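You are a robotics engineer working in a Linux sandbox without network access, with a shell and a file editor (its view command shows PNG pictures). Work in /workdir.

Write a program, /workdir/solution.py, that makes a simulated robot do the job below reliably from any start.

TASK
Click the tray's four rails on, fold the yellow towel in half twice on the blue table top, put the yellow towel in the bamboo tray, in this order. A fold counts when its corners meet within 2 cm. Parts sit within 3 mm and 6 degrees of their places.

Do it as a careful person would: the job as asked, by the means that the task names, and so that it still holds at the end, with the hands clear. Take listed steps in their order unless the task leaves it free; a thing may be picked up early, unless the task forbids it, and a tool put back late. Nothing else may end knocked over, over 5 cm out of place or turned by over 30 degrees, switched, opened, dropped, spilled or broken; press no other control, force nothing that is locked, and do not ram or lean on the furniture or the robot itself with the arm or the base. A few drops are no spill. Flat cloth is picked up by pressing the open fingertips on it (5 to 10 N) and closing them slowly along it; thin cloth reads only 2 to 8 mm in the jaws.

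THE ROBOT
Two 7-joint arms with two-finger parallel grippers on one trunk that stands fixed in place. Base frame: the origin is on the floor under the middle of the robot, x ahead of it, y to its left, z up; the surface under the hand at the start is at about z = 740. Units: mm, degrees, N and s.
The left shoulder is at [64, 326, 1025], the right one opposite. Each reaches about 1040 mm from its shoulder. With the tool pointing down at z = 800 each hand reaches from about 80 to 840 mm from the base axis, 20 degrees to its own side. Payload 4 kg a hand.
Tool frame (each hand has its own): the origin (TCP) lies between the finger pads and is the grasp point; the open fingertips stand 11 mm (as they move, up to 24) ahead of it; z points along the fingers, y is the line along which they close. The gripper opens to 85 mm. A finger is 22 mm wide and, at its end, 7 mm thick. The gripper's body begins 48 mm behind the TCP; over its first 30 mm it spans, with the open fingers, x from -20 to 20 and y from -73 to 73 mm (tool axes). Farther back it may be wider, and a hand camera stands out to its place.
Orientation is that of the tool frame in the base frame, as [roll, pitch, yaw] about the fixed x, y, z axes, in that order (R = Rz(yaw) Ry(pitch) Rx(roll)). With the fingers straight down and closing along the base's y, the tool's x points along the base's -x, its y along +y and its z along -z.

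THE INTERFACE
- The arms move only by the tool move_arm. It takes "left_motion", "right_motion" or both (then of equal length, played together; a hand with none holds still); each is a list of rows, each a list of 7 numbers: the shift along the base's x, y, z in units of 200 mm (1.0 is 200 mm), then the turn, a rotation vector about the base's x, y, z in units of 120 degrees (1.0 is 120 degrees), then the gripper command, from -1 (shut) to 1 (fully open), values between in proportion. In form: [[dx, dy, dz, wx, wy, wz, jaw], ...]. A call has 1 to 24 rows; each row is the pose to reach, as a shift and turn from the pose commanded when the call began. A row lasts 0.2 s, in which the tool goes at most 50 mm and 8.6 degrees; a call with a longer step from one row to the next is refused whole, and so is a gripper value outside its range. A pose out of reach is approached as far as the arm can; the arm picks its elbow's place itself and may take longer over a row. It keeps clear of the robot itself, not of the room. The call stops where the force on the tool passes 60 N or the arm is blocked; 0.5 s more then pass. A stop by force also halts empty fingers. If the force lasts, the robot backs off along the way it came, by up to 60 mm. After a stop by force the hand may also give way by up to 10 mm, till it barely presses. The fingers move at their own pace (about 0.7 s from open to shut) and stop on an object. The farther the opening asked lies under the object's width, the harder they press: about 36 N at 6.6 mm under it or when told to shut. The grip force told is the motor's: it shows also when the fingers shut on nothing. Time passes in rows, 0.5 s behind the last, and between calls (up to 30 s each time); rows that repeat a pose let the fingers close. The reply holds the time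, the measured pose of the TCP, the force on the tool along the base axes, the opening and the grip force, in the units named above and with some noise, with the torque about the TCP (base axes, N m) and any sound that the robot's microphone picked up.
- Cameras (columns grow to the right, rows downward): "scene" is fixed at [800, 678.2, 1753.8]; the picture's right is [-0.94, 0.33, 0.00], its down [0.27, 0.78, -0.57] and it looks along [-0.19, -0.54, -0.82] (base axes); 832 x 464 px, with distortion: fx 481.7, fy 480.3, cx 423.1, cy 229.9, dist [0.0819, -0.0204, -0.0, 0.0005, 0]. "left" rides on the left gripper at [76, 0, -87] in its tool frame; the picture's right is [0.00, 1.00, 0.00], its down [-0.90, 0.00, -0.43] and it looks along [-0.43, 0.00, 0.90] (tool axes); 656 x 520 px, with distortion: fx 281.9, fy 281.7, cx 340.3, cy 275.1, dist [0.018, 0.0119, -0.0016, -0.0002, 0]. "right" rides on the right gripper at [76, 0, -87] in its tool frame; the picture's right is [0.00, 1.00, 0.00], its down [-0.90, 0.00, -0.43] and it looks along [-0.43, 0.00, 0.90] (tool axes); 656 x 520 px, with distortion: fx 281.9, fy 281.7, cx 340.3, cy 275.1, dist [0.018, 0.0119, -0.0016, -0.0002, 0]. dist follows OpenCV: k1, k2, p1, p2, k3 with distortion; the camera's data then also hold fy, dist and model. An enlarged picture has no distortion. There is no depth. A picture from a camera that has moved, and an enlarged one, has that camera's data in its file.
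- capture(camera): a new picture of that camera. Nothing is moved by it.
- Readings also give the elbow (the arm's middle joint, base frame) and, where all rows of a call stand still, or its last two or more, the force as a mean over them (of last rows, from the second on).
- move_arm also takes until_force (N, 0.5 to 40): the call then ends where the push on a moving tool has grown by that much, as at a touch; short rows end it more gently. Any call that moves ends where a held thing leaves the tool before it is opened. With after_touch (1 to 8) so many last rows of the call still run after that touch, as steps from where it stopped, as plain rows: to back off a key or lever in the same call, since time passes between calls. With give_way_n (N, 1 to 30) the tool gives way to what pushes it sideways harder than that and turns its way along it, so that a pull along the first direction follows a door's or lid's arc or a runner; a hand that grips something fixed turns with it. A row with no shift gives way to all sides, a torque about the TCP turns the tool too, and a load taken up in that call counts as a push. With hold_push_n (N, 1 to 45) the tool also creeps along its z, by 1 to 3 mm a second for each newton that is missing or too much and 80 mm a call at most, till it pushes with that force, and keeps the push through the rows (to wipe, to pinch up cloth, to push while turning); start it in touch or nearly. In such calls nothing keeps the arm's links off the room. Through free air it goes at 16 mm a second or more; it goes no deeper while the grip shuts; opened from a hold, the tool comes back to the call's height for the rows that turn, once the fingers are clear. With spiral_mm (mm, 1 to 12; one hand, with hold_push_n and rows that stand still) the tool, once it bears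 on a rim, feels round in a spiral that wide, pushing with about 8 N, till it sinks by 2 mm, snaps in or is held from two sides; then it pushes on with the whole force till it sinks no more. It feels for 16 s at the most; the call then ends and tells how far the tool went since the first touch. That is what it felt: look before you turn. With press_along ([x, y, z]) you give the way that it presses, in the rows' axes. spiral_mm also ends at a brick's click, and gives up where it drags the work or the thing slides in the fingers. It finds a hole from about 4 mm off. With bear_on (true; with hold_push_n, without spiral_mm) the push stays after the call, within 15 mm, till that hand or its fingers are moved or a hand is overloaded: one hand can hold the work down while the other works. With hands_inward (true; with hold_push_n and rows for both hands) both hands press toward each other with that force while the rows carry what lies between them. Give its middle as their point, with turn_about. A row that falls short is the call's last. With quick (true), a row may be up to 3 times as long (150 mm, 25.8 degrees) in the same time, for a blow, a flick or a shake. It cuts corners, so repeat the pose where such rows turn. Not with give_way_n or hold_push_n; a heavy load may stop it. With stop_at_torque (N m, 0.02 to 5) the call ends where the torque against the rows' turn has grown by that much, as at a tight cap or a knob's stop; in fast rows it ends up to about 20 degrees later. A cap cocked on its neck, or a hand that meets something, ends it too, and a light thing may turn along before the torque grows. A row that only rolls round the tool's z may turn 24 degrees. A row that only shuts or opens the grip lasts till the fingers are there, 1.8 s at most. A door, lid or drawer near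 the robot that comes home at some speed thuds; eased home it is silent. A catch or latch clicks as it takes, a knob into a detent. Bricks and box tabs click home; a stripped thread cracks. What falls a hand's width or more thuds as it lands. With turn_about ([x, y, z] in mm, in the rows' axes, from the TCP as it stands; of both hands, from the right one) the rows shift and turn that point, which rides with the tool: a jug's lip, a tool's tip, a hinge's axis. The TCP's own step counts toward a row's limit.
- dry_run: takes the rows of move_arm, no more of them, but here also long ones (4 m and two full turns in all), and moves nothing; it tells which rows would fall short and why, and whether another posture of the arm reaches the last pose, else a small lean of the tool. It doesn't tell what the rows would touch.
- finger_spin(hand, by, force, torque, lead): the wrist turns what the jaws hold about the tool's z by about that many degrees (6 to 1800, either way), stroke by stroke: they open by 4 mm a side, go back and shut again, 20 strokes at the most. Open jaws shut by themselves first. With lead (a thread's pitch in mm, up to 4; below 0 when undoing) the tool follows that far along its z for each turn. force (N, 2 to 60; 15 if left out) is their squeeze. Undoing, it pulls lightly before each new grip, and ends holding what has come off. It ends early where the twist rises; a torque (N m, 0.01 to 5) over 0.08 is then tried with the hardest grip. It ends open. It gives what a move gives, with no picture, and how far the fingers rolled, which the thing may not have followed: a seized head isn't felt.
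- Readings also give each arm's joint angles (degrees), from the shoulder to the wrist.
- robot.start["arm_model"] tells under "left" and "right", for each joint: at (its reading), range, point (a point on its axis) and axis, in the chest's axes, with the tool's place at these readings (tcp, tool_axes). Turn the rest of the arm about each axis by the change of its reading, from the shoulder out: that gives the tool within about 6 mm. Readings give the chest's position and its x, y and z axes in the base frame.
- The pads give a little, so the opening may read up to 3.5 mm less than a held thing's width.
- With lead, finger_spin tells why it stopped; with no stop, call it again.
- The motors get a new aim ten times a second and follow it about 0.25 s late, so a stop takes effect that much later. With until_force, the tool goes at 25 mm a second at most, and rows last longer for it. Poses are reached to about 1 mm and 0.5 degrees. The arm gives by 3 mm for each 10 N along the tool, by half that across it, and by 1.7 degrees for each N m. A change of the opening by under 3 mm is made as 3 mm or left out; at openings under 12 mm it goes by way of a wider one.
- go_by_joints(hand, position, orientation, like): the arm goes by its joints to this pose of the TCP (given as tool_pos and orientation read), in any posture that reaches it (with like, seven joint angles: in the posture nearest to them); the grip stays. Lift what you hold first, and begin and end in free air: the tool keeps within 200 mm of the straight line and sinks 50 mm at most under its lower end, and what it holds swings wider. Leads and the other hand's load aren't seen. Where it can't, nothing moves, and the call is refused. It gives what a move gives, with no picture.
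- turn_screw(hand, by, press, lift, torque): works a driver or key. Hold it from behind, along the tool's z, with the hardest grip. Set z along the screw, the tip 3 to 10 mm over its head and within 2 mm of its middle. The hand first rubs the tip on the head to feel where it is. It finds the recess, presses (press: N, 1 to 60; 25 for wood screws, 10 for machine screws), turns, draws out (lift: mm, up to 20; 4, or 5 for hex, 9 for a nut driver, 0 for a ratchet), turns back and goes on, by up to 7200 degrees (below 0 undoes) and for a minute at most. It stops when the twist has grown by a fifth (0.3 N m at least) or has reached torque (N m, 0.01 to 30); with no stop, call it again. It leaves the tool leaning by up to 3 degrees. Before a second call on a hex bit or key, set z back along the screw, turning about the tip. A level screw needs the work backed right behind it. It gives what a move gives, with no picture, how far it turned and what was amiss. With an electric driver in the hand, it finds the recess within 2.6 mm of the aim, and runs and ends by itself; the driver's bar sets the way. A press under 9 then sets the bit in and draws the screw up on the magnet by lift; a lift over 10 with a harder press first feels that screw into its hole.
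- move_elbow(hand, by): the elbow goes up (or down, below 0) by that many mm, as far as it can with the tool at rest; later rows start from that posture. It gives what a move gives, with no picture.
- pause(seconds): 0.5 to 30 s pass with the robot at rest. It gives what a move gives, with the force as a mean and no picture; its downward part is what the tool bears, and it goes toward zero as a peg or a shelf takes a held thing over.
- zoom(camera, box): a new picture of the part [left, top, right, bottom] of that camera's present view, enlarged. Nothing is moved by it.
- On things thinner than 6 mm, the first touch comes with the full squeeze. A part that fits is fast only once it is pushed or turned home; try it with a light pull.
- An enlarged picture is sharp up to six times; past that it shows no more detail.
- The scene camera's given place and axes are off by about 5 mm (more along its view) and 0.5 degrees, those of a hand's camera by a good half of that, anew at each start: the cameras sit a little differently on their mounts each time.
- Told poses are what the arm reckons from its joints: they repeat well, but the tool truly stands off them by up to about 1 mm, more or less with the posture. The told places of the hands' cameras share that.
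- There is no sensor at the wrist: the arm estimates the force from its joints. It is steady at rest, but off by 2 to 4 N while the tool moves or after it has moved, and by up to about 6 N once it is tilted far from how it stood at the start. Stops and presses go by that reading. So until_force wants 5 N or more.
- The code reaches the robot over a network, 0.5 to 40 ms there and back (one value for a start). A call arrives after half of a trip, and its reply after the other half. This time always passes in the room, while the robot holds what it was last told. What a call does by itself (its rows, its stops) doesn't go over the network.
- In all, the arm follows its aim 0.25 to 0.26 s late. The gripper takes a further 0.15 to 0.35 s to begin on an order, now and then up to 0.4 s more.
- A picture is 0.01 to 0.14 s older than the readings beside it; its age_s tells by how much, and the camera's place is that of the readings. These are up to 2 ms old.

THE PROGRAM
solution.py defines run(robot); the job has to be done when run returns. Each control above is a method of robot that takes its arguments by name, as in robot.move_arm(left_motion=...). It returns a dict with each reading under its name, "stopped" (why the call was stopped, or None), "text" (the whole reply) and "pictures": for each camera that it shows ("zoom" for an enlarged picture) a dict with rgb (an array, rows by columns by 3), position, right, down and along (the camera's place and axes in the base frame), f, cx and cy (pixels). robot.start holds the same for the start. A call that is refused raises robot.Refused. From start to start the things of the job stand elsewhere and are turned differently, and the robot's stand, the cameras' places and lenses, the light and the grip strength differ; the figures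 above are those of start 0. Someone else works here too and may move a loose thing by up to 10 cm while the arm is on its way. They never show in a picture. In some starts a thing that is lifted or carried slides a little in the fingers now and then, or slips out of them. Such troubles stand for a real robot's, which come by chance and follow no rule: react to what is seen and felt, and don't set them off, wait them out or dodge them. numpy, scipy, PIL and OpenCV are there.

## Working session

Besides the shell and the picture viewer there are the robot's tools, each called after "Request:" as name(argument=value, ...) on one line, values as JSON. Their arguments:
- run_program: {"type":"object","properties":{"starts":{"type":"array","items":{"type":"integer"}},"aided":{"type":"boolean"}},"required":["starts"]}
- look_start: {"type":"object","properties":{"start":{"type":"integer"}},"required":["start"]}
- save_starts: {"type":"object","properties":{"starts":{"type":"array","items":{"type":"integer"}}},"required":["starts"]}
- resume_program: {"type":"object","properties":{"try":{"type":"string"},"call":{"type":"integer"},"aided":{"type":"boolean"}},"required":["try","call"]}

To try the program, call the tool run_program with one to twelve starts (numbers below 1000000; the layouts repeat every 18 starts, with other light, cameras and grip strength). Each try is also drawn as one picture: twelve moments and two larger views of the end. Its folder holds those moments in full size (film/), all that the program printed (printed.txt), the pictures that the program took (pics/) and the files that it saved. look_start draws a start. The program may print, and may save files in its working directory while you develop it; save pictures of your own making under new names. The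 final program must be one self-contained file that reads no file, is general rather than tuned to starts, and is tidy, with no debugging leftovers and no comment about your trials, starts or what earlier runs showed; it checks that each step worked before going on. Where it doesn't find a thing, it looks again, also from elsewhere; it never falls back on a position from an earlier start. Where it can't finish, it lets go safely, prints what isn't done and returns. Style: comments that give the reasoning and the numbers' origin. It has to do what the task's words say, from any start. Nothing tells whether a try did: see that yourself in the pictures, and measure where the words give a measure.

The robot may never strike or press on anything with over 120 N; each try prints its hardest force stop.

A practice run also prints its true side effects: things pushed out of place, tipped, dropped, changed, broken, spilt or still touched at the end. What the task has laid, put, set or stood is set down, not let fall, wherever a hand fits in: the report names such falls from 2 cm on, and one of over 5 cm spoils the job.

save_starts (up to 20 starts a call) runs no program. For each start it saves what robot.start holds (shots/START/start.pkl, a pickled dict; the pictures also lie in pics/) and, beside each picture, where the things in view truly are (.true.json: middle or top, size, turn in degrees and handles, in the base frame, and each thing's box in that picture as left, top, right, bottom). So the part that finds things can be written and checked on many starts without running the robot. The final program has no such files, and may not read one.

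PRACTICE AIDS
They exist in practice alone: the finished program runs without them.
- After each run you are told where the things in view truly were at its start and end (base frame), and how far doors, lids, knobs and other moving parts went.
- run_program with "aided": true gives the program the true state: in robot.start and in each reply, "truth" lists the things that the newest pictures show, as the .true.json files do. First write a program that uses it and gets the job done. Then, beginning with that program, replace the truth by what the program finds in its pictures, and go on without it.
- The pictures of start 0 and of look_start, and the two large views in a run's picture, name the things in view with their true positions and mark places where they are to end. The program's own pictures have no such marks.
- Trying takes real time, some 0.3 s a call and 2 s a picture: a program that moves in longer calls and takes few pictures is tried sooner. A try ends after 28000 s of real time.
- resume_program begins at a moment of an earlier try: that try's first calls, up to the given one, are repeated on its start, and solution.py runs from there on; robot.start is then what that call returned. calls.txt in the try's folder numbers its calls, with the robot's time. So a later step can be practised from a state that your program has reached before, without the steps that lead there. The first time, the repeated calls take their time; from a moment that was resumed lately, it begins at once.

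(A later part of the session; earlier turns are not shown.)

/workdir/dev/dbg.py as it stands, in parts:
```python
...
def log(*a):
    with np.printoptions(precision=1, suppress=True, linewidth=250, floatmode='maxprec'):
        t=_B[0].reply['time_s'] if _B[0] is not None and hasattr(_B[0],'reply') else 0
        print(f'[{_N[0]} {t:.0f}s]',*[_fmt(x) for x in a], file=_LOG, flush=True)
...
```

Request:
run_program(starts=[54,56,57,58,59,61,62,64,66,68,70,71], aided=true)

```text
start 54: the program ran to its end; ended at 376 s after 222 calls; force stops 0; side effects: none; picture: runs/051_start54/film.png
truly, at the start (base frame, mm): bamboo tray middle [610.0, -247.0, 758.0], turned 133.0 degrees; long tray rail middle [459.0, 405.0, 747.0], turned 127.0 degrees; long tray rail middle [460.0, 184.0, 747.0], turned -9.0 degrees; short tray rail middle [704.0, 421.0, 747.0], turned 152.0 degrees; short tray rail middle [584.0, 247.0, 747.0], turned -49.0 degrees; yellow towel middle [619.0, 59.0, 760.0], its own corners [[558.0, 159.0, 741.0], [555.0, 16.0, 741.0], [733.0, -3.0, 741.0], [678.0, 187.0, 741.0]], 22% lying open; blue table top top [670.0, 35.0, 740.0], turned 90.0 degrees; bamboo tray top [610.0, -247.0, 748.0], turned -47.0 degrees; cutlery divider middle [511.0, 610.0, 795.0], turned -90.0 degrees; cutlery divider middle [475.0, 610.0, 795.0], turned -90.0 degrees; cutlery holder middle [608.0, 610.0, 784.0], turned -90.0 degrees; divider packing middle [493.0, 610.0, 752.0], turned -90.0 degrees; drain bung middle [413.0, 610.0, 751.0], turned -90.0 degrees; glass prong middle [497.0, 695.0, 801.0], turned -90.0 degrees; glass prong middle [541.0, 695.0, 801.0], turned -90.0 degrees; glass prong middle [585.0, 695.0, 801.0], turned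 -90.0 degrees
truly, at the end (base frame, mm): bamboo tray middle [611.0, -246.0, 758.0], turned 133.0 degrees; long tray rail middle [539.0, -168.0, 779.0], turned 133.0 degrees; long tray rail middle [683.0, -324.0, 779.0], turned 133.0 degrees; short tray rail middle [506.0, -343.0, 779.0], turned -48.0 degrees; short tray rail middle [716.0, -150.0, 779.0], turned -47.0 degrees; yellow towel middle [596.0, 194.0, 742.0], its own corners [[558.0, 7.0, 741.0], [604.0, 6.0, 741.0], [788.0, 263.0, 741.0], [771.0, 245.0, 741.0]], 53% lying open; blue table top top [670.0, 35.0, 740.0], turned 90.0 degrees; bamboo tray top [611.0, -246.0, 748.0], turned -47.0 degrees; cutlery divider middle [475.0, 610.0, 795.0], turned -90.0 degrees; cutlery divider middle [511.0, 610.0, 795.0], turned -90.0 degrees; drain bung middle [413.0, 610.0, 751.0], turned -90.0 degrees; divider packing middle [493.0, 610.0, 752.0], turned -90.0 degrees; glass prong middle [497.0, 695.0, 801.0], turned -90.0 degrees; cutlery holder middle [608.0, 610.0, 784.0], turned -90.0 degrees; glass prong middle [541.0, 695.0, 801.0], turned -90.0 degrees; glass prong middle [585.0, 695.0, 801.0], turned -90.0 degrees

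start 56: the program ran to its end; ended at 284 s after 179 calls; force stops 0; side effects: none; picture: runs/051_start56/film.png
truly, at the start (base frame, mm): bamboo tray middle [658.0, -403.0, 758.0], turned -31.0 degrees; long tray rail middle [519.0, 318.0, 747.0], turned 91.0 degrees; long tray rail middle [629.0, 225.0, 753.0], turned -116.0 degrees; short tray rail middle [720.0, 97.0, 747.0], turned -152.0 degrees; short tray rail middle [451.0, -65.0, 747.0], turned -96.0 degrees; yellow towel middle [657.0, -98.0, 760.0], its own corners [[625.0, 14.0, 741.0], [577.0, -127.0, 749.0], [754.0, -172.0, 742.0], [769.0, -8.0, 751.0]], 21% lying open; bamboo tray top [658.0, -403.0, 748.0], turned 149.0 degrees
truly, at the end (base frame, mm): bamboo tray middle [625.0, -399.0, 758.0], turned -30.0 degrees; long tray rail middle [716.0, -452.0, 779.0], turned 150.0 degrees; long tray rail middle [533.0, -345.0, 779.0], turned -30.0 degrees; short tray rail middle [552.0, -522.0, 779.0], turned -30.0 degrees; short tray rail middle [697.0, -275.0, 779.0], turned -30.0 degrees; yellow towel middle [571.0, -13.0, 751.0], its own corners [[544.0, 27.0, 741.0], [386.0, -163.0, 741.0], [676.0, -179.0, 742.0], [686.0, 226.0, 741.0]], 50% lying open; blue table top top [671.0, -115.0, 740.0], turned 90.0 degrees; bamboo tray top [625.0, -399.0, 748.0], turned 150.0 degrees
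Trying again, because a pose was out of reach

start 57: the program ran to its end; ended at 250 s after 154 calls; force stops 0; side effects: none; picture: runs/051_start57/film.png
truly, at the start (base frame, mm): bamboo tray middle [583.0, -395.0, 758.0], turned -64.0 degrees; long tray rail middle [475.0, 307.0, 747.0], turned 85.0 degrees; long tray rail middle [472.0, 237.0, 747.0], turned 95.0 degrees; short tray rail middle [566.0, 83.0, 747.0], turned 173.0 degrees; short tray rail middle [612.0, 166.0, 747.0], turned -168.0 degrees; yellow towel middle [569.0, -91.0, 760.0], its own corners [[508.0, 9.0, 741.0], [505.0, -134.0, 741.0], [683.0, -153.0, 741.0], [629.0, 37.0, 741.0]], 22% lying open; blue table top top [621.0, -115.0, 740.0], turned 90.0 degrees; bamboo tray top [583.0, -395.0, 748.0], turned 116.0 degrees; cutlery divider middle [461.0, 460.0, 795.0], turned -90.0 degrees; cutlery divider middle [425.0, 460.0, 795.0], turned -90.0 degrees
truly, at the end (base frame, mm): bamboo tray middle [584.0, -395.0, 758.0], turned -64.0 degrees; long tray rail middle [537.0, -300.0, 779.0], turned 116.0 degrees; long tray rail middle [630.0, -491.0, 779.0], turned 116.0 degrees; short tray rail middle [712.0, -332.0, 779.0], turned -64.0 degrees; short tray rail middle [455.0, -458.0, 779.0], turned -64.0 degrees; yellow towel middle [501.0, 33.0, 746.0], its own corners [[328.0, 87.0, 741.0], [421.0, -149.0, 741.0], [685.0, -154.0, 741.0], [563.0, 276.0, 741.0]], 67% lying open; blue table top top [621.0, -115.0, 740.0], turned 90.0 degrees; bamboo tray top [584.0, -395.0, 748.0], turned 116.0 degrees
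Trying again, because a pose was out of reach

start 58: the program ran to its end; ended at 453 s after 275 calls; force stops 0; side effects: none; picture: runs/051_start58/film.png
truly, at the start (base frame, mm): bamboo tray middle [512.0, -312.0, 758.0], turned 3.0 degrees; long tray rail middle [482.0, 395.0, 747.0], turned 107.0 degrees; long tray rail middle [533.0, 244.0, 753.0], turned -112.0 degrees; short tray rail middle [371.0, 232.0, 747.0], turned 120.0 degrees; short tray rail middle [347.0, 37.0, 747.0], turned 144.0 degrees; yellow towel middle [583.0, -52.0, 760.0], its own corners [[569.0, 58.0, 741.0], [505.0, -73.0, 746.0], [659.0, -181.0, 741.0], [694.0, 24.0, 748.0]], 21% lying open; bamboo tray top [512.0, -312.0, 748.0], turned -177.0 degrees; cutlery divider middle [411.0, 510.0, 795.0], turned -90.0 degrees; cutlery holder middle [508.0, 510.0, 784.0], turned -90.0 degrees; cutlery divider middle [375.0, 510.0, 795.0], turned -90.0 degrees; divider packing middle [393.0, 510.0, 752.0], turned -90.0 degrees; drain bung middle [313.0, 510.0, 751.0], turned -90.0 degrees; glass prong middle [485.0, 595.0, 801.0], turned -90.0 degrees; glass prong middle [529.0, 595.0, 801.0], turned -90.0 degrees; glass prong middle [441.0, 595.0, 801.0], turned -90.0 degrees; glass prong middle [397.0, 595.0, 801.0], turned -90.0 degrees
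truly, at the end (base frame, mm): bamboo tray middle [512.0, -312.0, 758.0], turned 3.0 degrees; long tray rail middle [618.0, -307.0, 779.0], turned 3.0 degrees; long tray rail middle [406.0, -317.0, 779.0], turned -177.0 degrees; short tray rail middle [504.0, -169.0, 779.0], turned 3.0 degrees; short tray rail middle [519.0, -455.0, 779.0], turned 3.0 degrees; yellow towel middle [592.0, 99.0, 743.0], its own corners [[568.0, -90.0, 741.0], [584.0, -85.0, 743.0], [779.0, 160.0, 742.0], [772.0, 142.0, 742.0]], 50% lying open; blue table top top [571.0, -65.0, 740.0], turned 90.0 degrees; bamboo tray top [512.0, -312.0, 748.0], turned -177.0 degrees; cutlery holder middle [508.0, 510.0, 784.0], turned -90.0 degrees; cutlery divider middle [411.0, 510.0, 795.0], turned -90.0 degrees; divider packing middle [393.0, 510.0, 752.0], turned -90.0 degrees
Trying again, because stopped in row 7 (right hand): the held thing left the tool
Trying again, because stopped in row 14 (left hand): the arm was blocked (arm near the other arm)

start 59: the program ran to its end; ended at 590 s after 345 calls; force stops 0; side effects: none; picture: runs/051_start59/film.png
truly, at the start (base frame, mm): bamboo tray middle [506.0, -350.0, 758.0], turned 103.0 degrees; long tray rail middle [622.0, 274.0, 747.0], turned 29.0 degrees; long tray rail middle [426.0, 283.0, 747.0], turned 95.0 degrees; short tray rail middle [355.0, 33.0, 747.0], turned 132.0 degrees; short tray rail middle [373.0, 180.0, 747.0], turned 45.0 degrees; yellow towel middle [532.0, -32.0, 758.0], its own corners [[454.0, 70.0, 741.0], [464.0, -67.0, 741.0], [639.0, -98.0, 744.0], [579.0, 85.0, 741.0]], 24% lying open; bamboo tray top [506.0, -350.0, 748.0], turned -77.0 degrees; cutlery holder middle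 [508.0, 510.0, 784.0], turned -90.0 degrees; cutlery divider middle [411.0, 510.0, 795.0], turned -90.0 degrees; cutlery divider middle [375.0, 510.0, 795.0], turned -90.0 degrees; divider packing middle [393.0, 510.0, 752.0], turned -90.0 degrees
truly, at the end (base frame, mm): bamboo tray middle [504.0, -349.0, 758.0], turned 104.0 degrees; long tray rail middle [530.0, -452.0, 779.0], turned 104.0 degrees; long tray rail middle [478.0, -246.0, 779.0], turned 104.0 degrees; short tray rail middle [642.0, -313.0, 779.0], turned -76.0 degrees; short tray rail middle [365.0, -384.0, 779.0], turned -76.0 degrees; yellow towel middle [500.0, -362.0, 758.0], its own corners [[408.0, -450.0, 751.0], [407.0, -381.0, 749.0], [414.0, -464.0, 751.0], [448.0, -446.0, 749.0]], 25% lying open; blue table top top [571.0, -65.0, 740.0], turned 90.0 degrees; bamboo tray top [504.0, -349.0, 748.0], turned -76.0 degrees; cutlery divider middle [411.0, 510.0, 795.0], turned -90.0 degrees; cutlery divider middle [375.0, 510.0, 795.0], turned -90.0 degrees; cutlery holder middle [508.0, 510.0, 784.0], turned -90.0 degrees; divider packing middle [393.0, 510.0, 752.0], turned -90.0 degrees; glass prong middle [397.0, 595.0, 801.0], turned -90.0 degrees; glass prong middle [441.0, 595.0, 801.0], turned -90.0 degrees; drain bung middle [313.0, 510.0, 751.0], turned -90.0 degrees; glass prong middle [485.0, 595.0, 801.0], turned -90.0 degrees
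Trying again, because the jaws missed the rail

start 61: the program ran to its end; ended at 391 s after 256 calls; force stops 0; side effects: none; picture: runs/051_start61/film.png
truly, at the start (base frame, mm): bamboo tray middle [660.0, -311.0, 758.0], turned 83.0 degrees; long tray rail middle [576.0, 399.0, 747.0], turned 109.0 degrees; long tray rail middle [623.0, 314.0, 753.0], turned -92.0 degrees; short tray rail middle [718.0, 141.0, 747.0], turned -23.0 degrees; short tray rail middle [431.0, 84.0, 747.0], turned -107.0 degrees; yellow towel middle [619.0, -41.0, 760.0], its own corners [[558.0, 59.0, 741.0], [555.0, -84.0, 741.0], [733.0, -103.0, 741.0], [679.0, 87.0, 741.0]], 22% lying open; bamboo tray top [660.0, -311.0, 748.0], turned -97.0 degrees; cutlery divider middle [475.0, 510.0, 795.0], turned -90.0 degrees; cutlery divider middle [511.0, 510.0, 795.0], turned -90.0 degrees
truly, at the end (base frame, mm): bamboo tray middle [589.0, -312.0, 758.0], turned 83.0 degrees; long tray rail middle [602.0, -207.0, 779.0], turned 83.0 degrees; long tray rail middle [576.0, -417.0, 779.0], turned -97.0 degrees; short tray rail middle [447.0, -295.0, 779.0], turned 83.0 degrees; short tray rail middle [731.0, -330.0, 779.0], turned 83.0 degrees; yellow towel middle [498.0, 28.0, 746.0], its own corners [[335.0, 86.0, 717.0], [426.0, -149.0, 741.0], [678.0, -158.0, 741.0], [563.0, 267.0, 741.0]], 65% lying open; blue table top top [671.0, -65.0, 740.0], turned 90.0 degrees; bamboo tray top [589.0, -312.0, 748.0], turned -97.0 degrees
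Trying again, because stopped in row 3 (left hand): the held thing left the tool
Trying again, because stopped in row 13 (right hand): the held thing left the tool
Trying again, because stopped in row 6 (left hand): the held thing left the tool
Trying again, because a pose was out of reach

start 62: the program ran to its end; ended at 605 s after 358 calls; force stops 0; side effects: none; picture: runs/051_start62/film.png
truly, at the start (base frame, mm): bamboo tray middle [572.0, -396.0, 758.0], turned -126.0 degrees; long tray rail middle [524.0, 323.0, 753.0], turned -92.0 degrees; long tray rail middle [477.0, 240.0, 753.0], turned -66.0 degrees; short tray rail middle [619.0, 120.0, 747.0], turned 33.0 degrees; short tray rail middle [432.0, 80.0, 747.0], turned -118.0 degrees; yellow towel middle [569.0, -91.0, 760.0], its own corners [[508.0, 9.0, 741.0], [505.0, -134.0, 741.0], [683.0, -153.0, 741.0], [629.0, 37.0, 741.0]], 22% lying open; blue table top top [621.0, -115.0, 740.0], turned 90.0 degrees; bamboo tray top [572.0, -396.0, 748.0], turned 54.0 degrees; cutlery divider middle [461.0, 460.0, 795.0], turned -90.0 degrees; cutlery divider middle [425.0, 460.0, 795.0], turned -90.0 degrees
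truly, at the end (base frame, mm): bamboo tray middle [570.0, -395.0, 758.0], turned -125.0 degrees; long tray rail middle [510.0, -483.0, 779.0], turned -125.0 degrees; long tray rail middle [631.0, -308.0, 779.0], turned -125.0 degrees; short tray rail middle [453.0, -314.0, 779.0], turned 55.0 degrees; short tray rail middle [688.0, -477.0, 779.0], turned 55.0 degrees; yellow towel middle [574.0, -389.0, 760.0], its own corners [[675.0, -366.0, 749.0], [680.0, -433.0, 749.0], [706.0, -385.0, 749.0], [697.0, -400.0, 749.0]], 25% lying open; blue table top top [621.0, -115.0, 740.0], turned 90.0 degrees; bamboo tray top [570.0, -395.0, 748.0], turned 55.0 degrees; cutlery divider middle [425.0, 460.0, 795.0], turned -90.0 degrees; cutlery divider middle [461.0, 460.0, 795.0], turned -90.0 degrees; glass prong middle [447.0, 545.0, 801.0], turned -90.0 degrees; drain bung middle [363.0, 460.0, 751.0], turned -90.0 degrees; divider packing middle [443.0, 460.0, 752.0], turned -90.0 degrees; glass prong middle [491.0, 545.0, 801.0], turned -90.0 degrees; cutlery holder middle [558.0, 460.0, 784.0], turned -90.0 degrees; glass prong middle [535.0, 545.0, 801.0], turned -90.0 degrees

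start 64: the program ran to its end; ended at 622 s after 388 calls; force stops 0; side effects: none; picture: runs/051_start64/film.png
truly, at the start (base frame, mm): bamboo tray middle [428.0, -419.0, 758.0], turned 112.0 degrees; long tray rail middle [351.0, 402.0, 747.0], turned 72.0 degrees; long tray rail middle [606.0, 278.0, 747.0], turned -16.0 degrees; short tray rail middle [321.0, 299.0, 753.0], turned 19.0 degrees; short tray rail middle [368.0, 159.0, 747.0], turned -171.0 degrees; yellow towel middle [517.0, 4.0, 760.0], its own corners [[454.0, 113.0, 741.0], [449.0, -36.0, 741.0], [605.0, -86.0, 741.0], [612.0, 114.0, 741.0]], 23% lying open; blue table top top [521.0, -15.0, 740.0], turned 90.0 degrees; bamboo tray top [428.0, -419.0, 748.0], turned -68.0 degrees
truly, at the end (base frame, mm): bamboo tray middle [431.0, -419.0, 758.0], turned 113.0 degrees; long tray rail middle [473.0, -516.0, 779.0], turned 114.0 degrees; long tray rail middle [389.0, -321.0, 779.0], turned 114.0 degrees; short tray rail middle [300.0, -475.0, 779.0], turned -66.0 degrees; short tray rail middle [562.0, -362.0, 779.0], turned 114.0 degrees; yellow towel middle [432.0, -417.0, 755.0], its own corners [[357.0, -526.0, 751.0], [365.0, -514.0, 749.0], [357.0, -527.0, 754.0], [393.0, -542.0, 749.0]], 26% lying open; blue table top top [521.0, -15.0, 740.0], turned 90.0 degrees; bamboo tray top [431.0, -419.0, 748.0], turned -67.0 degrees; cutlery divider middle [361.0, 560.0, 795.0], turned -90.0 degrees; cutlery divider middle [325.0, 560.0, 795.0], turned -90.0 degrees; cutlery holder middle [458.0, 560.0, 784.0], turned -90.0 degrees; divider packing middle [343.0, 560.0, 752.0], turned -90.0 degrees; glass prong middle [391.0, 645.0, 801.0], turned -90.0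 degrees; drain bung middle [263.0, 560.0, 751.0], turned -90.0 degrees; prong packing middle [413.0, 645.0, 753.0], turned -90.0 degrees
Trying again, because stopped in row 9 (right hand): the held thing left the tool
Trying again, because stopped in row 12 (right hand): the held thing left the tool
Trying again, because the jaws missed the rail

start 66: the program ran to its end; ended at 407 s after 255 calls; force stops 0; side effects: glass towel is still touched; picture: runs/051_start66/film.png
truly, at the start (base frame, mm): bamboo tray middle [557.0, -400.0, 758.0], turned 103.0 degrees; long tray rail middle [626.0, 284.0, 753.0], turned -67.0 degrees; long tray rail middle [563.0, 366.0, 747.0], turned 90.0 degrees; short tray rail middle [606.0, 68.0, 747.0], turned -179.0 degrees; short tray rail middle [468.0, 121.0, 747.0], turned -110.0 degrees; yellow towel middle [626.0, -103.0, 759.0], its own corners [[580.0, 7.0, 741.0], [550.0, -141.0, 741.0], [728.0, -201.0, 741.0], [721.0, -2.0, 741.0]], 22% lying open; blue table top top [620.0, -115.0, 740.0], turned 90.0 degrees; bamboo tray top [557.0, -400.0, 748.0], turned -77.0 degrees
truly, at the end (base frame, mm): bamboo tray middle [557.0, -400.0, 758.0], turned 103.0 degrees; long tray rail middle [533.0, -296.0, 779.0], turned -77.0 degrees; long tray rail middle [581.0, -503.0, 779.0], turned 103.0 degrees; short tray rail middle [696.0, -368.0, 779.0], turned -77.0 degrees; short tray rail middle [418.0, -432.0, 779.0], turned -77.0 degrees; yellow towel middle [594.0, 91.0, 743.0], its own corners [[555.0, -95.0, 741.0], [566.0, -93.0, 741.0], [778.0, 136.0, 742.0], [774.0, 134.0, 741.0]], 47% lying open; bamboo tray top [557.0, -400.0, 748.0], turned -77.0 degrees; cutlery holder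 middle [558.0, 460.0, 784.0], turned -90.0 degrees; cutlery divider middle [461.0, 460.0, 795.0], turned -90.0 degrees; divider packing middle [443.0, 460.0, 752.0], turned -90.0 degrees; cutlery divider middle [425.0, 460.0, 795.0], turned -90.0 degrees; drain bung middle [363.0, 460.0, 751.0], turned -90.0 degrees; prong packing middle [513.0, 545.0, 753.0], turned -90.0 degrees; glass prong middle [491.0, 545.0, 801.0], turned -90.0 degrees; glass prong middle [447.0, 545.0, 801.0], turned -90.0 degrees
Trying again, because the jaws missed the rail

start 68: the program ran to its end; ended at 633 s after 363 calls; force stops 0; side effects: none; picture: runs/051_start68/film.png
truly, at the start (base frame, mm): bamboo tray middle [529.0, -338.0, 758.0], turned 18.0 degrees; long tray rail middle [498.0, 481.0, 747.0], turned -86.0 degrees; long tray rail middle [644.0, 414.0, 747.0], turned -94.0 degrees; short tray rail middle [606.0, 290.0, 747.0], turned 129.0 degrees; short tray rail middle [439.0, 240.0, 747.0], turned -58.0 degrees; yellow towel middle [669.0, 74.0, 759.0], its own corners [[587.0, 170.0, 741.0], [620.0, 22.0, 741.0], [789.0, 18.0, 745.0], [742.0, 176.0, 761.0]], 22% lying open; blue table top top [670.0, 35.0, 740.0], turned 90.0 degrees; bamboo tray top [529.0, -338.0, 748.0], turned -162.0 degrees; cutlery divider middle [475.0, 610.0, 795.0], turned -90.0 degrees; cutlery divider middle [511.0, 610.0, 795.0], turned -90.0 degrees; divider packing middle [493.0, 610.0, 752.0], turned -90.0 degrees; cutlery holder middle [608.0, 610.0, 784.0], turned -90.0 degrees; drain bung middle [413.0, 610.0, 751.0], turned -90.0 degrees
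truly, at the end (base frame, mm): bamboo tray middle [529.0, -338.0, 758.0], turned 18.0 degrees; long tray rail middle [428.0, -370.0, 779.0], turned 18.0 degrees; long tray rail middle [630.0, -305.0, 779.0], turned 18.0 degrees; short tray rail middle [485.0, -202.0, 779.0], turned 18.0 degrees; short tray rail middle [573.0, -474.0, 779.0], turned 18.0 degrees; yellow towel middle [536.0, 64.0, 742.0], its own corners [[360.0, 277.0, 741.0], [431.0, -88.0, 741.0], [710.0, -143.0, 741.0], [673.0, 303.0, 741.0]], 96% lying open; blue table top top [670.0, 35.0, 740.0], turned 90.0 degrees; bamboo tray top [529.0, -338.0, 748.0], turned -162.0 degrees

start 70: the program ran to its end; ended at 333 s after 193 calls; force stops 0; side effects: none; picture: runs/051_start70/film.png
truly, at the start (base frame, mm): bamboo tray middle [559.0, -289.0, 758.0], turned -170.0 degrees; long tray rail middle [569.0, 462.0, 747.0], turned 51.0 degrees; long tray rail middle [594.0, 332.0, 747.0], turned -82.0 degrees; short tray rail middle [625.0, 254.0, 747.0], turned -175.0 degrees; short tray rail middle [521.0, 112.0, 747.0], turned -116.0 degrees; yellow towel middle [729.0, -12.0, 759.0], its own corners [[663.0, 98.0, 741.0], [650.0, -60.0, 741.0], [835.0, -84.0, 744.0], [811.0, 103.0, 741.0]], 25% lying open; bamboo tray top [559.0, -289.0, 748.0], turned 10.0 degrees; cutlery divider middle [525.0, 560.0, 795.0], turned -90.0 degrees; cutlery divider middle [561.0, 560.0, 795.0], turned -90.0 degrees; drain bung middle [463.0, 560.0, 751.0], turned -90.0 degrees; divider packing middle [543.0, 560.0, 752.0], turned -90.0 degrees; cutlery holder middle [658.0, 560.0, 784.0], turned -90.0 degrees
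truly, at the end (base frame, mm): bamboo tray middle [559.0, -290.0, 758.0], turned -170.0 degrees; long tray rail middle [455.0, -309.0, 779.0], turned 10.0 degrees; long tray rail middle [663.0, -271.0, 779.0], turned 10.0 degrees; short tray rail middle [533.0, -149.0, 779.0], turned 10.0 degrees; short tray rail middle [585.0, -430.0, 779.0], turned 10.0 degrees; yellow towel middle [729.0, -12.0, 759.0], its own corners [[663.0, 98.0, 741.0], [650.0, -60.0, 741.0], [835.0, -84.0, 744.0], [811.0, 103.0, 741.0]], 25% lying open; bamboo tray top [559.0, -290.0, 748.0], turned 10.0 degrees
Trying again, because a pose was out of reach
Trying again, because stopped in row 13 (left hand): the arm was blocked (arm near the other arm)
Trying again, because stopped in row 13 (left hand): the arm was blocked (arm near the other arm)
Trying again, because a pose was out of reach
Trying again, because stopped in row 13 (left hand): the arm was blocked (arm near the other arm)
Trying again, because stopped in row 13 (left hand): the arm was blocked (arm near the other arm)
Trying again, because a pose was out of reach

start 71: the program ran to its end; ended at 480 s after 278 calls; force stops 0; side effects: none; picture: runs/051_start71/film.png
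truly, at the start (base frame, mm): bamboo tray middle [598.0, -316.0, 758.0], turned 92.0 degrees; long tray rail middle [381.0, 124.0, 747.0], turned 102.0 degrees; long tray rail middle [365.0, 356.0, 747.0], turned -120.0 degrees; short tray rail middle [432.0, 240.0, 753.0], turned -1.0 degrees; short tray rail middle [639.0, 174.0, 747.0], turned -108.0 degrees; yellow towel middle [519.0, -41.0, 760.0], its own corners [[458.0, 59.0, 741.0], [455.0, -84.0, 741.0], [633.0, -103.0, 741.0], [579.0, 87.0, 741.0]], 22% lying open; blue table top top [571.0, -65.0, 740.0], turned 90.0 degrees; bamboo tray top [598.0, -316.0, 748.0], turned -88.0 degrees; cutlery divider middle [411.0, 510.0, 795.0], turned -90.0 degrees; cutlery holder middle [508.0, 510.0, 784.0], turned -90.0 degrees; cutlery divider middle [375.0, 510.0, 795.0], turned -90.0 degrees; divider packing middle [393.0, 510.0, 752.0], turned -90.0 degrees; drain bung middle [313.0, 510.0, 751.0], turned -90.0 degrees; glass prong middle [485.0, 595.0, 801.0], turned -90.0 degrees; glass prong middle [529.0, 595.0, 801.0], turned -90.0 degrees; glass prong middle [441.0, 595.0, 801.0], turned -90.0 degrees
truly, at the end (base frame, mm): bamboo tray middle [599.0, -313.0, 759.0], turned 92.0 degrees; long tray rail middle [603.0, -419.0, 780.0], turned 92.0 degrees; long tray rail middle [594.0, -207.0, 779.0], turned 92.0 degrees; short tray rail middle [456.0, -318.0, 779.0], turned -88.0 degrees; short tray rail middle [741.0, -307.0, 780.0], turned -88.0 degrees; yellow towel middle [643.0, -356.0, 766.0], its own corners [[799.0, -383.0, 741.0], [484.0, -372.0, 749.0], [489.0, -397.0, 749.0], [763.0, -398.0, 795.0]], 25% lying open; blue table top top [571.0, -65.0, 740.0], turned 90.0 degrees; bamboo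 tray top [599.0, -313.0, 749.0], turned -88.0 degrees; cutlery divider middle [411.0, 510.0, 795.0], turned -90.0 degrees; cutlery divider middle [375.0, 510.0, 795.0], turned -90.0 degrees; cutlery holder middle [508.0, 510.0, 784.0], turned -90.0 degrees; divider packing middle [393.0, 510.0, 752.0], turned -90.0 degrees; glass prong middle [397.0, 595.0, 801.0], turned -90.0 degrees; glass prong middle [441.0, 595.0, 801.0], turned -90.0 degrees; drain bung middle [313.0, 510.0, 751.0], turned -90.0 degrees; glass prong middle [485.0, 595.0, 801.0], turned -90.0 degrees
```

```bash
cd /workdir; cat > dev/sum.sh <<'E'
#!/bin/sh
# sum.sh RUN: the towel stage in short
cd /workdir; for d in runs/$1_*; do echo "== $d $(sed -n '/RAILS DONE/,/SPREAD/p' $d/log.txt | grep -o 'see [01]\.[0-9]*\|side [0-9]\|Trying again.*' | sed 's/see //; s/Trying again, because/!/' | cut -c1-40 | tr '\n' ' ')"; grep -A12 "FAILED" $d/log.txt | tail -2; sed -n '/SPREAD/,$p' $d/log.txt | grep "see\|FOLD\|SPREAD\|STOWED\|PRINT\|STOP" | sed 's/^\[[0-9]* [0-9]*s\] //; s/\[\[.*\]\]//; s/\. / /g; s/\.[0-9]\([] ]\)/\1/g' | tr '\n' '|' | sed 's/  */ /g'; echo; done
E
chmod +x dev/sum.sh; dev/sum.sh 051
```

```text
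== runs/051_start54 0.23 0.49 0.68 0.77 0.93 0.96 side 3 0.75 1.00 
Refused: it found no way there; nothing moved

SPREAD [450 314 453 311] [3 3 5 5] 3.46|
== runs/051_start56 0.22 0.47 ! a pose was out of reach 
<run_path>.Mishap: a pose was out of reach


== runs/051_start57 0.22 0.50 ! a pose was out of reach 
<run_path>.Mishap: a pose was out of reach


== runs/051_start58 0.21 ! stopped in row 14 (left hand): the arm 0.21 0.47 0.67 0.96 1.00 
<run_path>.Mishap: stopped in row 19 (right hand): the arm was blocked (hand on the other arm)

SPREAD [445 313 451 315] [4 4 4 4] 4.92|see 0.51 (17 313 19 309 327 295) 0.50 771|FOLD1 [328 208 319 234] [10 6 4 10] 16.9| STOP stopped in row 19 (right hand): the arm was blocked (hand on the other arm) None|
== runs/051_start59 0.25 0.52 0.67 0.87 0.92 side 3 0.68 0.93 0.97 side 1 0.74 0.97 1.00 side 2 0.80 1.01 
SPREAD [451 308 456 317] [3 5 5 3] 8.32|see 0.50 (27 315 87 306 322 307) 0.49 767|FOLD1 [324 213 313 225] [8 5 7 8] 4.05|see 0.28 (45 59 47 43 14 60) 0.27 773|FOLD2 [222 163 244 186] [14 10 13 14] 0.33|see 0.28 (45 59 47 43 14 60) 0.27 773|see 0.25 (69 83 38 40 15 77) 0.25 784|STOWED [220 149 241 156] [18 11 23 17 ] [ 513 -194] [ 490 -189 89]|
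== runs/051_start61 0.22 0.44 ! a pose was out of reach 
<run_path>.Mishap: a pose was out of reach


== runs/051_start62 0.23 0.50 0.88 0.91 side 3 0.71 0.94 0.96 side 1 0.71 0.96 0.96 side 3 0.74 0.98 1.01 
SPREAD [454 311 445 318] [5 4 4 5] 8.94|see 0.54 (56 316 43 316 355 275) 0.54 758|FOLD1 [362 213 315 249] [46 10 10 46 ] 23.6|see 0.30 (73 45 22 49 34 24) 0.29 772|FOLD2 [249 169 234 193] [23 8 7 23] 16.7|see 0.31 (73 45 22 49 34 24) 0.29 772|see 0.25 (67 54 18 40 36 36) 0.24 783|STOWED [216 158 241 152] [ 6 7 10 12] [ 499 -192 ] [ 489 -190 89]|
== runs/051_start64 0.23 0.53 0.93 0.96 side 3 0.74 0.99 1.00 1.01 
SPREAD [450 313 448 316 ] [3 4 3 3] 7.91|see 0.52 (12 312 3 315 314 313) 0.51 754|FOLD1 [316 228 321 228] [3 3 3 3 ] 1.86|see 0.29 (16 15 43 43 5 52) 0.28 759|FOLD2 [242 155 230 200] [32 2 4 32 ] 17.8|see 0.29 (16 15 43 43 5 52) 0.28 759|see 0.26 (15 17 39 39 5 38) 0.26 771|STOWED [238 153 221 178] [39 3 8 39] [ 496 -196] [ 489 -196 87]|
== runs/051_start66 0.22 0.32 0.94 0.97 side 3 0.75 1.00 
<run_path>.Mishap: stopped in row 3 (right hand): the held thing left the tool

SPREAD [447 312 444 316] [3 4 3 3] 2.62|see 0.49 (12 312 5 318 322 308) 0.48 768|FOLD1 [322 215 318 215] [ 9 4 13 9] 6.27| STOP stopped in row 3 (right hand): the held thing left the tool None|
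== runs/051_start68 0.22 0.37 0.45 0.62 0.70 0.64 0.69 0.93 0.95 side 3 0.74 0.85 0.97 0.97 side 2 0.79 0.95 0.98 side 3 0.76 0.90 0.98 side 2 0.64 0.98 0.98 side 2 0.66 0.99 
<run_path>.Stuck: the towel would not lie flat

 C,S=spread(A); log('SPREAD',S.lengths,S.faults,S.skew)|
== runs/051_start70 0.25 ! a pose was out of reach 0.25 ! stopped in row 13 (left hand): the arm 0.25 ! stopped in row 13 (left hand): the arm 0.25 ! a pose was out of reach 0.25 ! stopped in row 13 (left hand): the arm 0.25 ! stopped in row 13 (left hand): the arm 0.25 ! a pose was out of reach 
<run_path>.Mishap: a pose was out of reach


== runs/051_start71 0.23 0.52 0.88 0.93 side 3 0.75 1.01 
SPREAD [453 311 453 314] [3 3 7 7] 0.03|see 0.52 (19 311 18 315 330 296) 0.51 756|FOLD1 [329 224 318 228] [10 10 7 6] 4.36|see 0.32 (73 34 176 123 105 161) 0.31 779|FOLD2 [237 194 230 171 ] [34 29 11 11] 15.1|see 0.32 (73 34 176 123 105 161) 0.31 779|see 0.24 (303 24 278 62 301 281) 0.25 808|STOWED [316 142 282 226] [97 59 56 97] [ 561 -161 ] [ 499 -189 87]|
```

```bash
cd /workdir; for s in 54 58 59 62 64 66 71; do echo == $s; sed -n '/SPREAD/,/FOLD2/p' runs/051_start$s/log.txt | grep "pinched\|carried\|see" | sed 's/^\[[0-9]* [0-9]*s\] *//' | cut -c1-130; done; python3 - <<'E'
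import glob,subprocess,cv2,numpy as np,re
rows=[]
for s in (58,59,62,64,66,71):
    d=f'/workdir/runs/051_start{s}'; L=open(d+'/log.txt').read(); n=int(re.search(r'\[(\d+) \d+s\] SPREAD',L)[1])
    fs=[f for f in sorted(glob.glob(d+'/c[0-9]*.png')) if int(f[-7:-4])>=n][:3]; r=[cv2.resize(cv2.imread(f)[40:-40,40:-40],(330,250),interpolation=cv2.INTER_AREA) for f in fs]
    r+= [r[0]*0]*(3-len(r)); cv2.putText(r[0],str(s),(3,20),0,.6,(0,0,255),1); rows.append(np.vstack(r))
cv2.imwrite('/workdir/pics/m.png',np.hstack(rows))
E
```

```text
== 54
pinched [[-160,-193,1],[-147,203,1],[165,195,1],[156,-194,1]] (396 313 389 316 507 499) w 2.70 11.1 z 1 19
carried [[-164,-5,43],[-132,-3,15],[174,23,42],[153,-6,34]] (43 309 37 317 339 286) w 2.70 2.40 z 232 254
carried [[-163,3,33],[-129,9,5],[182,14,38],[154,0,28]] (45 313 33 317 345 284) w 2.70 2.40 z 223 244
carried [[-164,180,1],[-136,215,1],[179,190,1],[154,189,1]] (45 316 25 319 343 292) w 2.70 2.40 z 12 32
== 58
pinched [[-157,-195,2],[-150,195,1],[161,194,3],[151,-195,1]] (390 311 389 308 502 493) w 3.20 2.40 z 1 31
carried [[-158,-9,38],[-140,-5,35],[170,-1,57],[150,-2,36]] (19 311 29 308 329 290) w 3.20 2.40 z 231 261
carried [[-157,9,29],[-135,21,26],[175,6,54],[150,6,28]] (25 311 36 307 333 285) w 3.20 2.40 z 222 251
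carried [[-159,186,1],[-145,195,3],[168,186,2],[150,192,2]] (17 313 19 309 327 295) w 3.20 2.40 z 12 39
see 0.51 [[568,-90,741],[584,-85,743],[779,160,742],[772,142,742]] (17 313 19 309 327 295) 0.50 771
== 59
pinched [[-162,-186,1],[-151,195,1],[165,192,3],[151,-198,1]] (382 316 390 313 500 496) w 3.20 3.80 z 2 25
carried [[-166,-14,49],[-153,-11,49],[159,24,40],[137,-58,46]] (13 314 85 306 327 294) w 3.20 3.80 z 234 258
carried [[-160,-18,33],[-150,-4,37],[163,10,33],[147,-24,30]] (17 313 38 306 324 297) w 3.20 3.50 z 224 247
carried [[-158,163,1],[-154,190,1],[162,192,3],[142,108,1]] (28 316 86 305 322 307) w 3.20 3.50 z 12 32
see 0.50 [[550,-85,741],[574,-98,741],[779,141,743],[702,181,741]] (27 315 87 306 322 307) 0.49 767
pinched [[-80,-130,1],[-108,-125,1],[-111,124,1],[-33,121,1]] (28 249 78 255 256 258) w 4.80 4.80 z 3 32
carried [[-85,-4,21],[-102,-11,42],[-120,15,50],[-80,-8,23]] (28 33 53 6 49 29) w 4.50 4.80 z 165 194
carried [[-81,-13,13],[-88,-23,31],[-100,-2,20],[-68,-22,15]] (21 27 39 16 23 26) w 4.50 4.50 z 157 187
carried [[-101,119,8],[-102,76,5],[-105,132,7],[-59,115,1]] (43 56 49 43 14 59) w 4.50 4.50 z 15 41
see 0.28 [[652,36,748],[609,49,744],[665,30,746],[662,77,741]] (45 59 47 43 14 60) 0.27 773
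== 62
pinched [[-159,-198,1],[-151,197,1],[166,190,1],[158,-194,1]] (395 317 384 317 506 499) w 3.20 11.2 z 1 29
carried [[-164,8,35],[-131,4,20],[181,-11,61],[137,-11,30]] (37 315 54 302 347 269) w 3.20 10.8 z 231 254
carried [[-170,1,28],[-126,0,10],[182,-20,60],[142,-16,18]] (47 313 58 312 354 268) w 3.20 10.8 z 222 243
carried [[-172,176,1],[-132,215,1],[183,180,1],[143,197,2]] (56 316 43 316 355 275) w 3.20 10.4 z 12 32
see 0.54 [[552,-105,741],[608,-99,741],[784,164,741],[771,123,741]] (56 316 43 316 355 275) 0.54 758
pinched [[-96,-143,1],[-128,-101,1],[-111,141,1],[-122,104,2]] (53 243 39 248 285 205) w 3.20 4.40 z 2 34
carried [[-81,-19,16],[-123,-14,68],[-104,1,35],[-116,-7,66]] (67 41 34 62 36 11) w 3.20 4.40 z 175 207
carried [[-81,-12,11],[-104,-25,59],[-108,10,32],[-106,1,49]] (55 44 19 47 41 28) w 2.90 4.40 z 167 197
carried [[-79,157,1],[-120,96,2],[-109,140,1],[-110,118,1]] (73 45 22 50 35 24) w 2.90 4.40 z 11 39
see 0.30 [[687,45,741],[617,26,742],[662,22,741],[641,29,741]] (73 45 22 49 34 24) 0.29 772
== 64
pinched [[-156,-203,1],[-151,200,1],[164,193,2],[157,-196,1]] (403 315 389 313 510 501) w 2.40 11.2 z 1 33
carried [[-151,-13,19],[-151,22,34],[160,13,36],[162,-4,35]] (38 312 17 314 313 315) w 2.40 11.2 z 231 261
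carried [[-150,4,9],[-146,17,24],[166,9,35],[163,5,29]] (20 313 8 314 317 309) w 2.40 11.2 z 222 251
carried [[-151,206,1],[-148,196,3],[163,194,3],[164,192,2]] (11 311 2 315 314 312) w 2.40 11.2 z 12 38
see 0.52 [[590,-109,741],[582,-100,743],[780,141,743],[779,143,741]] (12 312 3 315 314 313) 0.51 754
pinched [[-118,-126,1],[-107,-125,3],[-112,124,3],[-108,134,2]] (11 249 10 260 250 259) w 4.40 4.40 z 2 33
carried [[-113,3,36],[-105,-1,40],[-110,11,43],[-84,2,7]] (10 13 45 41 11 39) w 4.40 3.20 z 166 199
carried [[-103,-23,30],[-90,-25,34],[-108,26,35],[-82,-10,1]] (14 54 55 38 49 37) w 4.10 3.20 z 157 189
carried [[-114,125,2],[-108,110,1],[-112,124,6],[-86,158,1]] (16 16 43 44 4 53) w 4.10 3.20 z 12 39
see 0.29 [[651,23,742],[639,33,741],[650,25,747],[691,38,741]] (16 15 43 43 5 52) 0.28 759
== 66
pinched [[-160,-193,1],[-156,192,1],[156,195,1],[155,-197,6]] (385 312 392 315 501 498) w 2.90 2.40 z 2 31
carried [[-166,-17,44],[-154,-4,39],[154,4,32],[149,-2,32]] (18 308 8 315 321 303) w 2.90 2.40 z 229 259
carried [[-164,-9,31],[-152,-6,29],[158,8,28],[151,1,25]] (13 310 10 315 322 303) w 2.90 2.40 z 220 250
carried [[-164,185,1],[-155,191,1],[158,195,2],[154,193,1]] (11 313 5 318 322 309) w 2.90 2.40 z 12 38
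see 0.49 [[564,-104,741],[576,-101,741],[779,136,742],[775,134,741]] (12 312 5 318 322 308) 0.48 768
== 71
pinched [[-162,-196,1],[-154,188,1],[156,191,1],[153,-202,1]] (384 310 393 315 501 496) w 3.20 2.30 z 1 33
carried [[-172,-8,40],[-153,3,41],[156,-6,40],[141,-9,27]] (22 309 20 313 328 295) w 2.30 2.00 z 234 266
carried [[-171,5,29],[-150,11,31],[159,-2,34],[141,-4,19]] (22 309 23 313 330 292) w 2.30 2.00 z 223 255
carried [[-173,188,1],[-155,192,2],[157,195,1],[141,205,1]] (19 311 19 315 330 296) w 2.30 2.00 z 11 42
see 0.52 [[560,-112,741],[575,-100,742],[777,136,741],[775,118,741]] (19 311 18 315 330 296) 0.51 756
pinched [[-118,-125,1],[-120,-106,2],[-111,134,1],[-118,126,1]] (19 240 11 251 259 232) w 8.50 10.4 z 2 28
carried [[-21,-60,1],[-95,-18,48],[-107,14,32],[-20,37,2]] (97 37 95 96 117 104) w 3.20 10.4 z 169 189
carried [[-3,-111,1],[-77,4,46],[-103,3,26],[31,-17,1]] (144 33 138 100 153 119) w 3.20 2.90 z 160 189
carried [[-21,86,1],[-91,108,1],[-120,128,1],[47,188,2]] (73 35 177 122 107 160) w 3.20 2.90 z 12 36
see 0.32 [[644,122,741],[639,49,741],[650,17,741],[763,152,742]] (73 34 176 123 105 161) 0.31 779
```

View /workdir/pics/m.png

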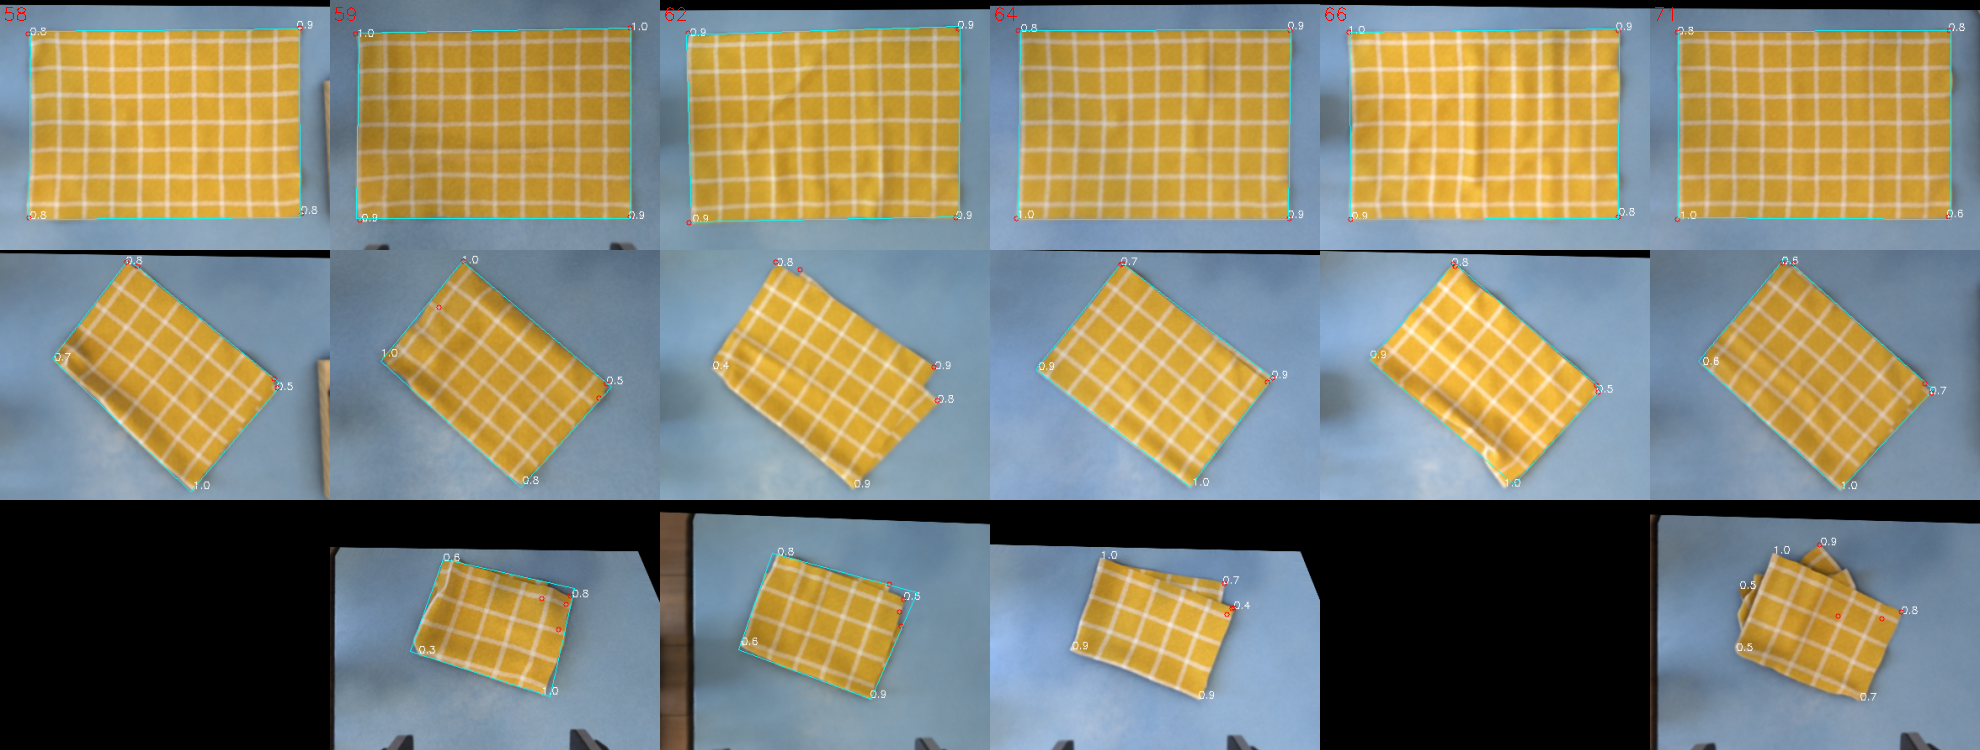

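```bash
cd /workdir; for d in runs/0[0-3]*; do n=$(grep -c "shut\|iron\|opened" $d/log.txt $d/printed.txt 2>/dev/null | awk -F: '{s+=$2} END{print s}'); [ "$n" != 0 ] && echo -n "$(basename $d):$n "; done; echo; for r in 011 012 013 014; do f=$(ls -d runs/${r}_* | head -1); echo == $f; cat $f/printed.txt $f/log.txt 2>/dev/null | grep -v "joint\|^ *left\|^ *right" | cut -c1-170 | head -24; done
```

```text
008_start0:2 009_start0:1 010_start0:2 011_start0:2 012_start0:2 013_start0:3 014_start0:4 015_start0:4 016_start0:4 017_start0:8 018_start0:8 019_start0:3 020_start0:4 021_start0:3 022_start0:3 030_start19:1 
== runs/011_start0
   shut left [671.1 165.6 766.5  64.7   0.7  -0.1   0. ] w 2.5 F [-1.4  1.   7.4]  {}
hang corners [[507.0, 93.0, 952.0], [544.0, -10.0, 790.0], [566.0, 153.0, 919.0], [580.0, 84.0, 1193.0]] sides [252. 196. 209. 283.] open 0.12 top 1241.0
touch corners [[505.0, 94.0, 906.0], [537.0, -14.0, 744.0], [567.0, 150.0, 871.0], [579.0, 83.0, 1146.0]] sides [251. 197. 210. 283.] open 0.12 top 1195.0
top corners [[516.0, 308.0, 741.0], [511.0, 85.0, 741.0], [587.0, 313.0, 741.0], [549.0, 525.0, 741.0]] sides [219. 223. 240. 215.] open 0.4 top 778.0
   shut right [515.  111.3 765.5  85.4   0.3   0.3   0. ] w 1.1 F [-1.6 -1.2  7.3]  {}
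hang corners [[496.0, 239.0, 741.0], [609.0, 114.0, 741.0], [563.0, 167.0, 741.0], [559.0, 470.0, 741.0]] sides [239. 169.  70. 303.] open 0.29 top 809.0
top corners [[496.0, 239.0, 741.0], [609.0, 114.0, 741.0], [563.0, 167.0, 741.0], [559.0, 470.0, 741.0]] sides [239. 169.  70. 303.] open 0.29 top 809.0
== runs/012_start0
   shut right [509.4 124.1 765.5 -82.9   0.6   0.4   0. ] w 2.5 F [1.8 0.  7.2]  {}
   shut left [607.5 214.9 767.3 -48.    0.2   0.1   0. ] w 6.8 F [-2.7 -2.2  6.5]  {}
148.121561681536
hang corners [[651.0, 137.0, 758.0], [641.0, 57.0, 1143.0], [627.0, 180.0, 1034.0], [543.0, 172.0, 767.0]] sides [114. 393. 165. 280.] open 0.14 top 1156.0
laid corners [[595.0, 135.0, 741.0], [468.0, 39.0, 764.0], [526.0, 155.0, 764.0], [559.0, 194.0, 741.0]] sides [ 69. 161. 130.  56.] open 0.34 top 776.0
top corners [[593.0, 134.0, 741.0], [466.0, 37.0, 741.0], [528.0, 155.0, 762.0], [557.0, 194.0, 741.0]] sides [ 70. 160. 135.  53.] open 0.35 top 777.0
== runs/013_start0
   shut right [508.9 124.4 765.5  96.7   0.7   0.2   0. ] w 2.5 F [ 0.6 -0.5  7.3]  {}
hang corners [[553.0, 365.0, 885.0], [545.0, 375.0, 1229.0], [525.0, 436.0, 985.0], [574.0, 446.0, 790.0]] sides [127. 344. 252. 201.] open 0.12 top 1264.0
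trail corners [[550.0, 180.0, 741.0], [547.0, -50.0, 913.0], [514.0, 100.0, 741.0], [594.0, 376.0, 742.0]] sides [201. 287. 231. 287.] open 0.4 top 917.0
   shut left [593.5 337.7 765.6  85.2   0.8   0.    0. ] w 7.2 F [-0.8  0.1  6.6]  {}
402.734905377099
diag corners [[557.0, 264.0, 787.0], [549.0, -63.0, 1038.0], [564.0, 74.0, 775.0], [553.0, 418.0, 1041.0]] sides [297. 412. 297. 435.] open 0.17 top 1048.0
laid corners [[648.0, 266.0, 741.0], [411.0, -61.0, 758.0], [665.0, 76.0, 741.0], [436.0, 418.0, 765.0]] sides [262. 404. 289. 412.] open 0.56 top 778.0
top corners [[648.0, 266.0, 741.0], [395.0, -73.0, 741.0], [665.0, 76.0, 741.0], [437.0, 419.0, 765.0]] sides [262. 423. 308. 413.] open 0.58 top 775.0
[631.2  79.9] [-0.6  0.8] [-0.8 -0.6] 123.61290153962199
   shut right [633.5  81.4 765.6 123.6   0.6   0.4   0. ] w 3.2 F [ 0.5 -0.1  7. ]  {}
edge corners [[474.0, 394.0, 806.0], [485.0, -24.0, 829.0], [479.0, -24.0, 1056.0], [499.0, 387.0, 1070.0]] sides [265. 419. 227. 412.] open 0.19 top 1084.0
laid corners [[469.0, 407.0, 741.0], [481.0, -45.0, 741.0], [722.0, -23.0, 750.0], [734.0, 389.0, 752.0]] sides [266. 452. 242. 412.] open 0.84 top 772.0
top corners [[469.0, 406.0, 741.0], [480.0, -45.0, 741.0], [738.0, -39.0, 741.0], [742.0, 394.0, 742.0]] sides [273. 451. 258. 433.] open 0.88 top 771.0
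== runs/014_start0
start corners [[469.0, 406.0, 741.0], [480.0, -45.0, 741.0], [738.0, -39.0, 741.0], [742.0, 394.0, 742.0]] sides [273. 451. 258. 433.] open 0.88 top 771.0
   shut left [497.  384.9 765.6  91.3   0.5   0.1   0. ] w 2.9 F [-1.3  0.   7. ]  {}
   shut right [506.8 -21.8 765.6 -88.5   0.5   0.1   0. ] w 2.2 F [0.4 1.9 7. ]  {}
pinched corners [[496.0, 406.0, 743.0], [488.0, -32.0, 741.0], [752.0, -42.0, 741.0], [756.0, 405.0, 757.0]] sides [260. 438. 264. 447.] open 0.92 top 760.0
hang corners [[690.0, 407.0, 1075.0], [692.0, -21.0, 1039.0], [709.0, -43.0, 820.0], [735.0, 390.0, 819.0]] sides [260. 430. 221. 434.] open 0.17 top 1088.0
laid corners [[399.0, 407.0, 753.0], [406.0, -20.0, 741.0], [651.0, -45.0, 741.0], [661.0, 403.0, 757.0]] sides [262. 427. 246. 448.] open 0.86 top 767.0
   touch left [400.5 386.1 765.9  90.   -0.2   0.1   0. ] w 2.9 F [-0.8 -0.6  1. ] stopped in row 4 (left hand): the force on the tool changed  {}
   opened left [400.4 385.7 762.6  89.9  -0.1   0.2  50. ] w 50.4 F [-2.2  2.6  4.4]  {}
   touch right [400.8 -26.2 766.4 -89.9   0.1   0.3   0. ] w 2.2 F [-1.5 -0.2 -0.5] stopped in row 4 (right hand): the force on the tool changed {}
   opened right [400.4 -25.7 762.4 -89.9  -0.    0.6  50. ] w 50.4 F [-2.  -1.8  5.7]  {}
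top corners [[366.0, 413.0, 741.0], [378.0, -21.0, 741.0], [651.0, -45.0, 741.0], [662.0, 402.0, 757.0]] sides [297. 434. 274. 447.] open 0.9 top 760.0
```

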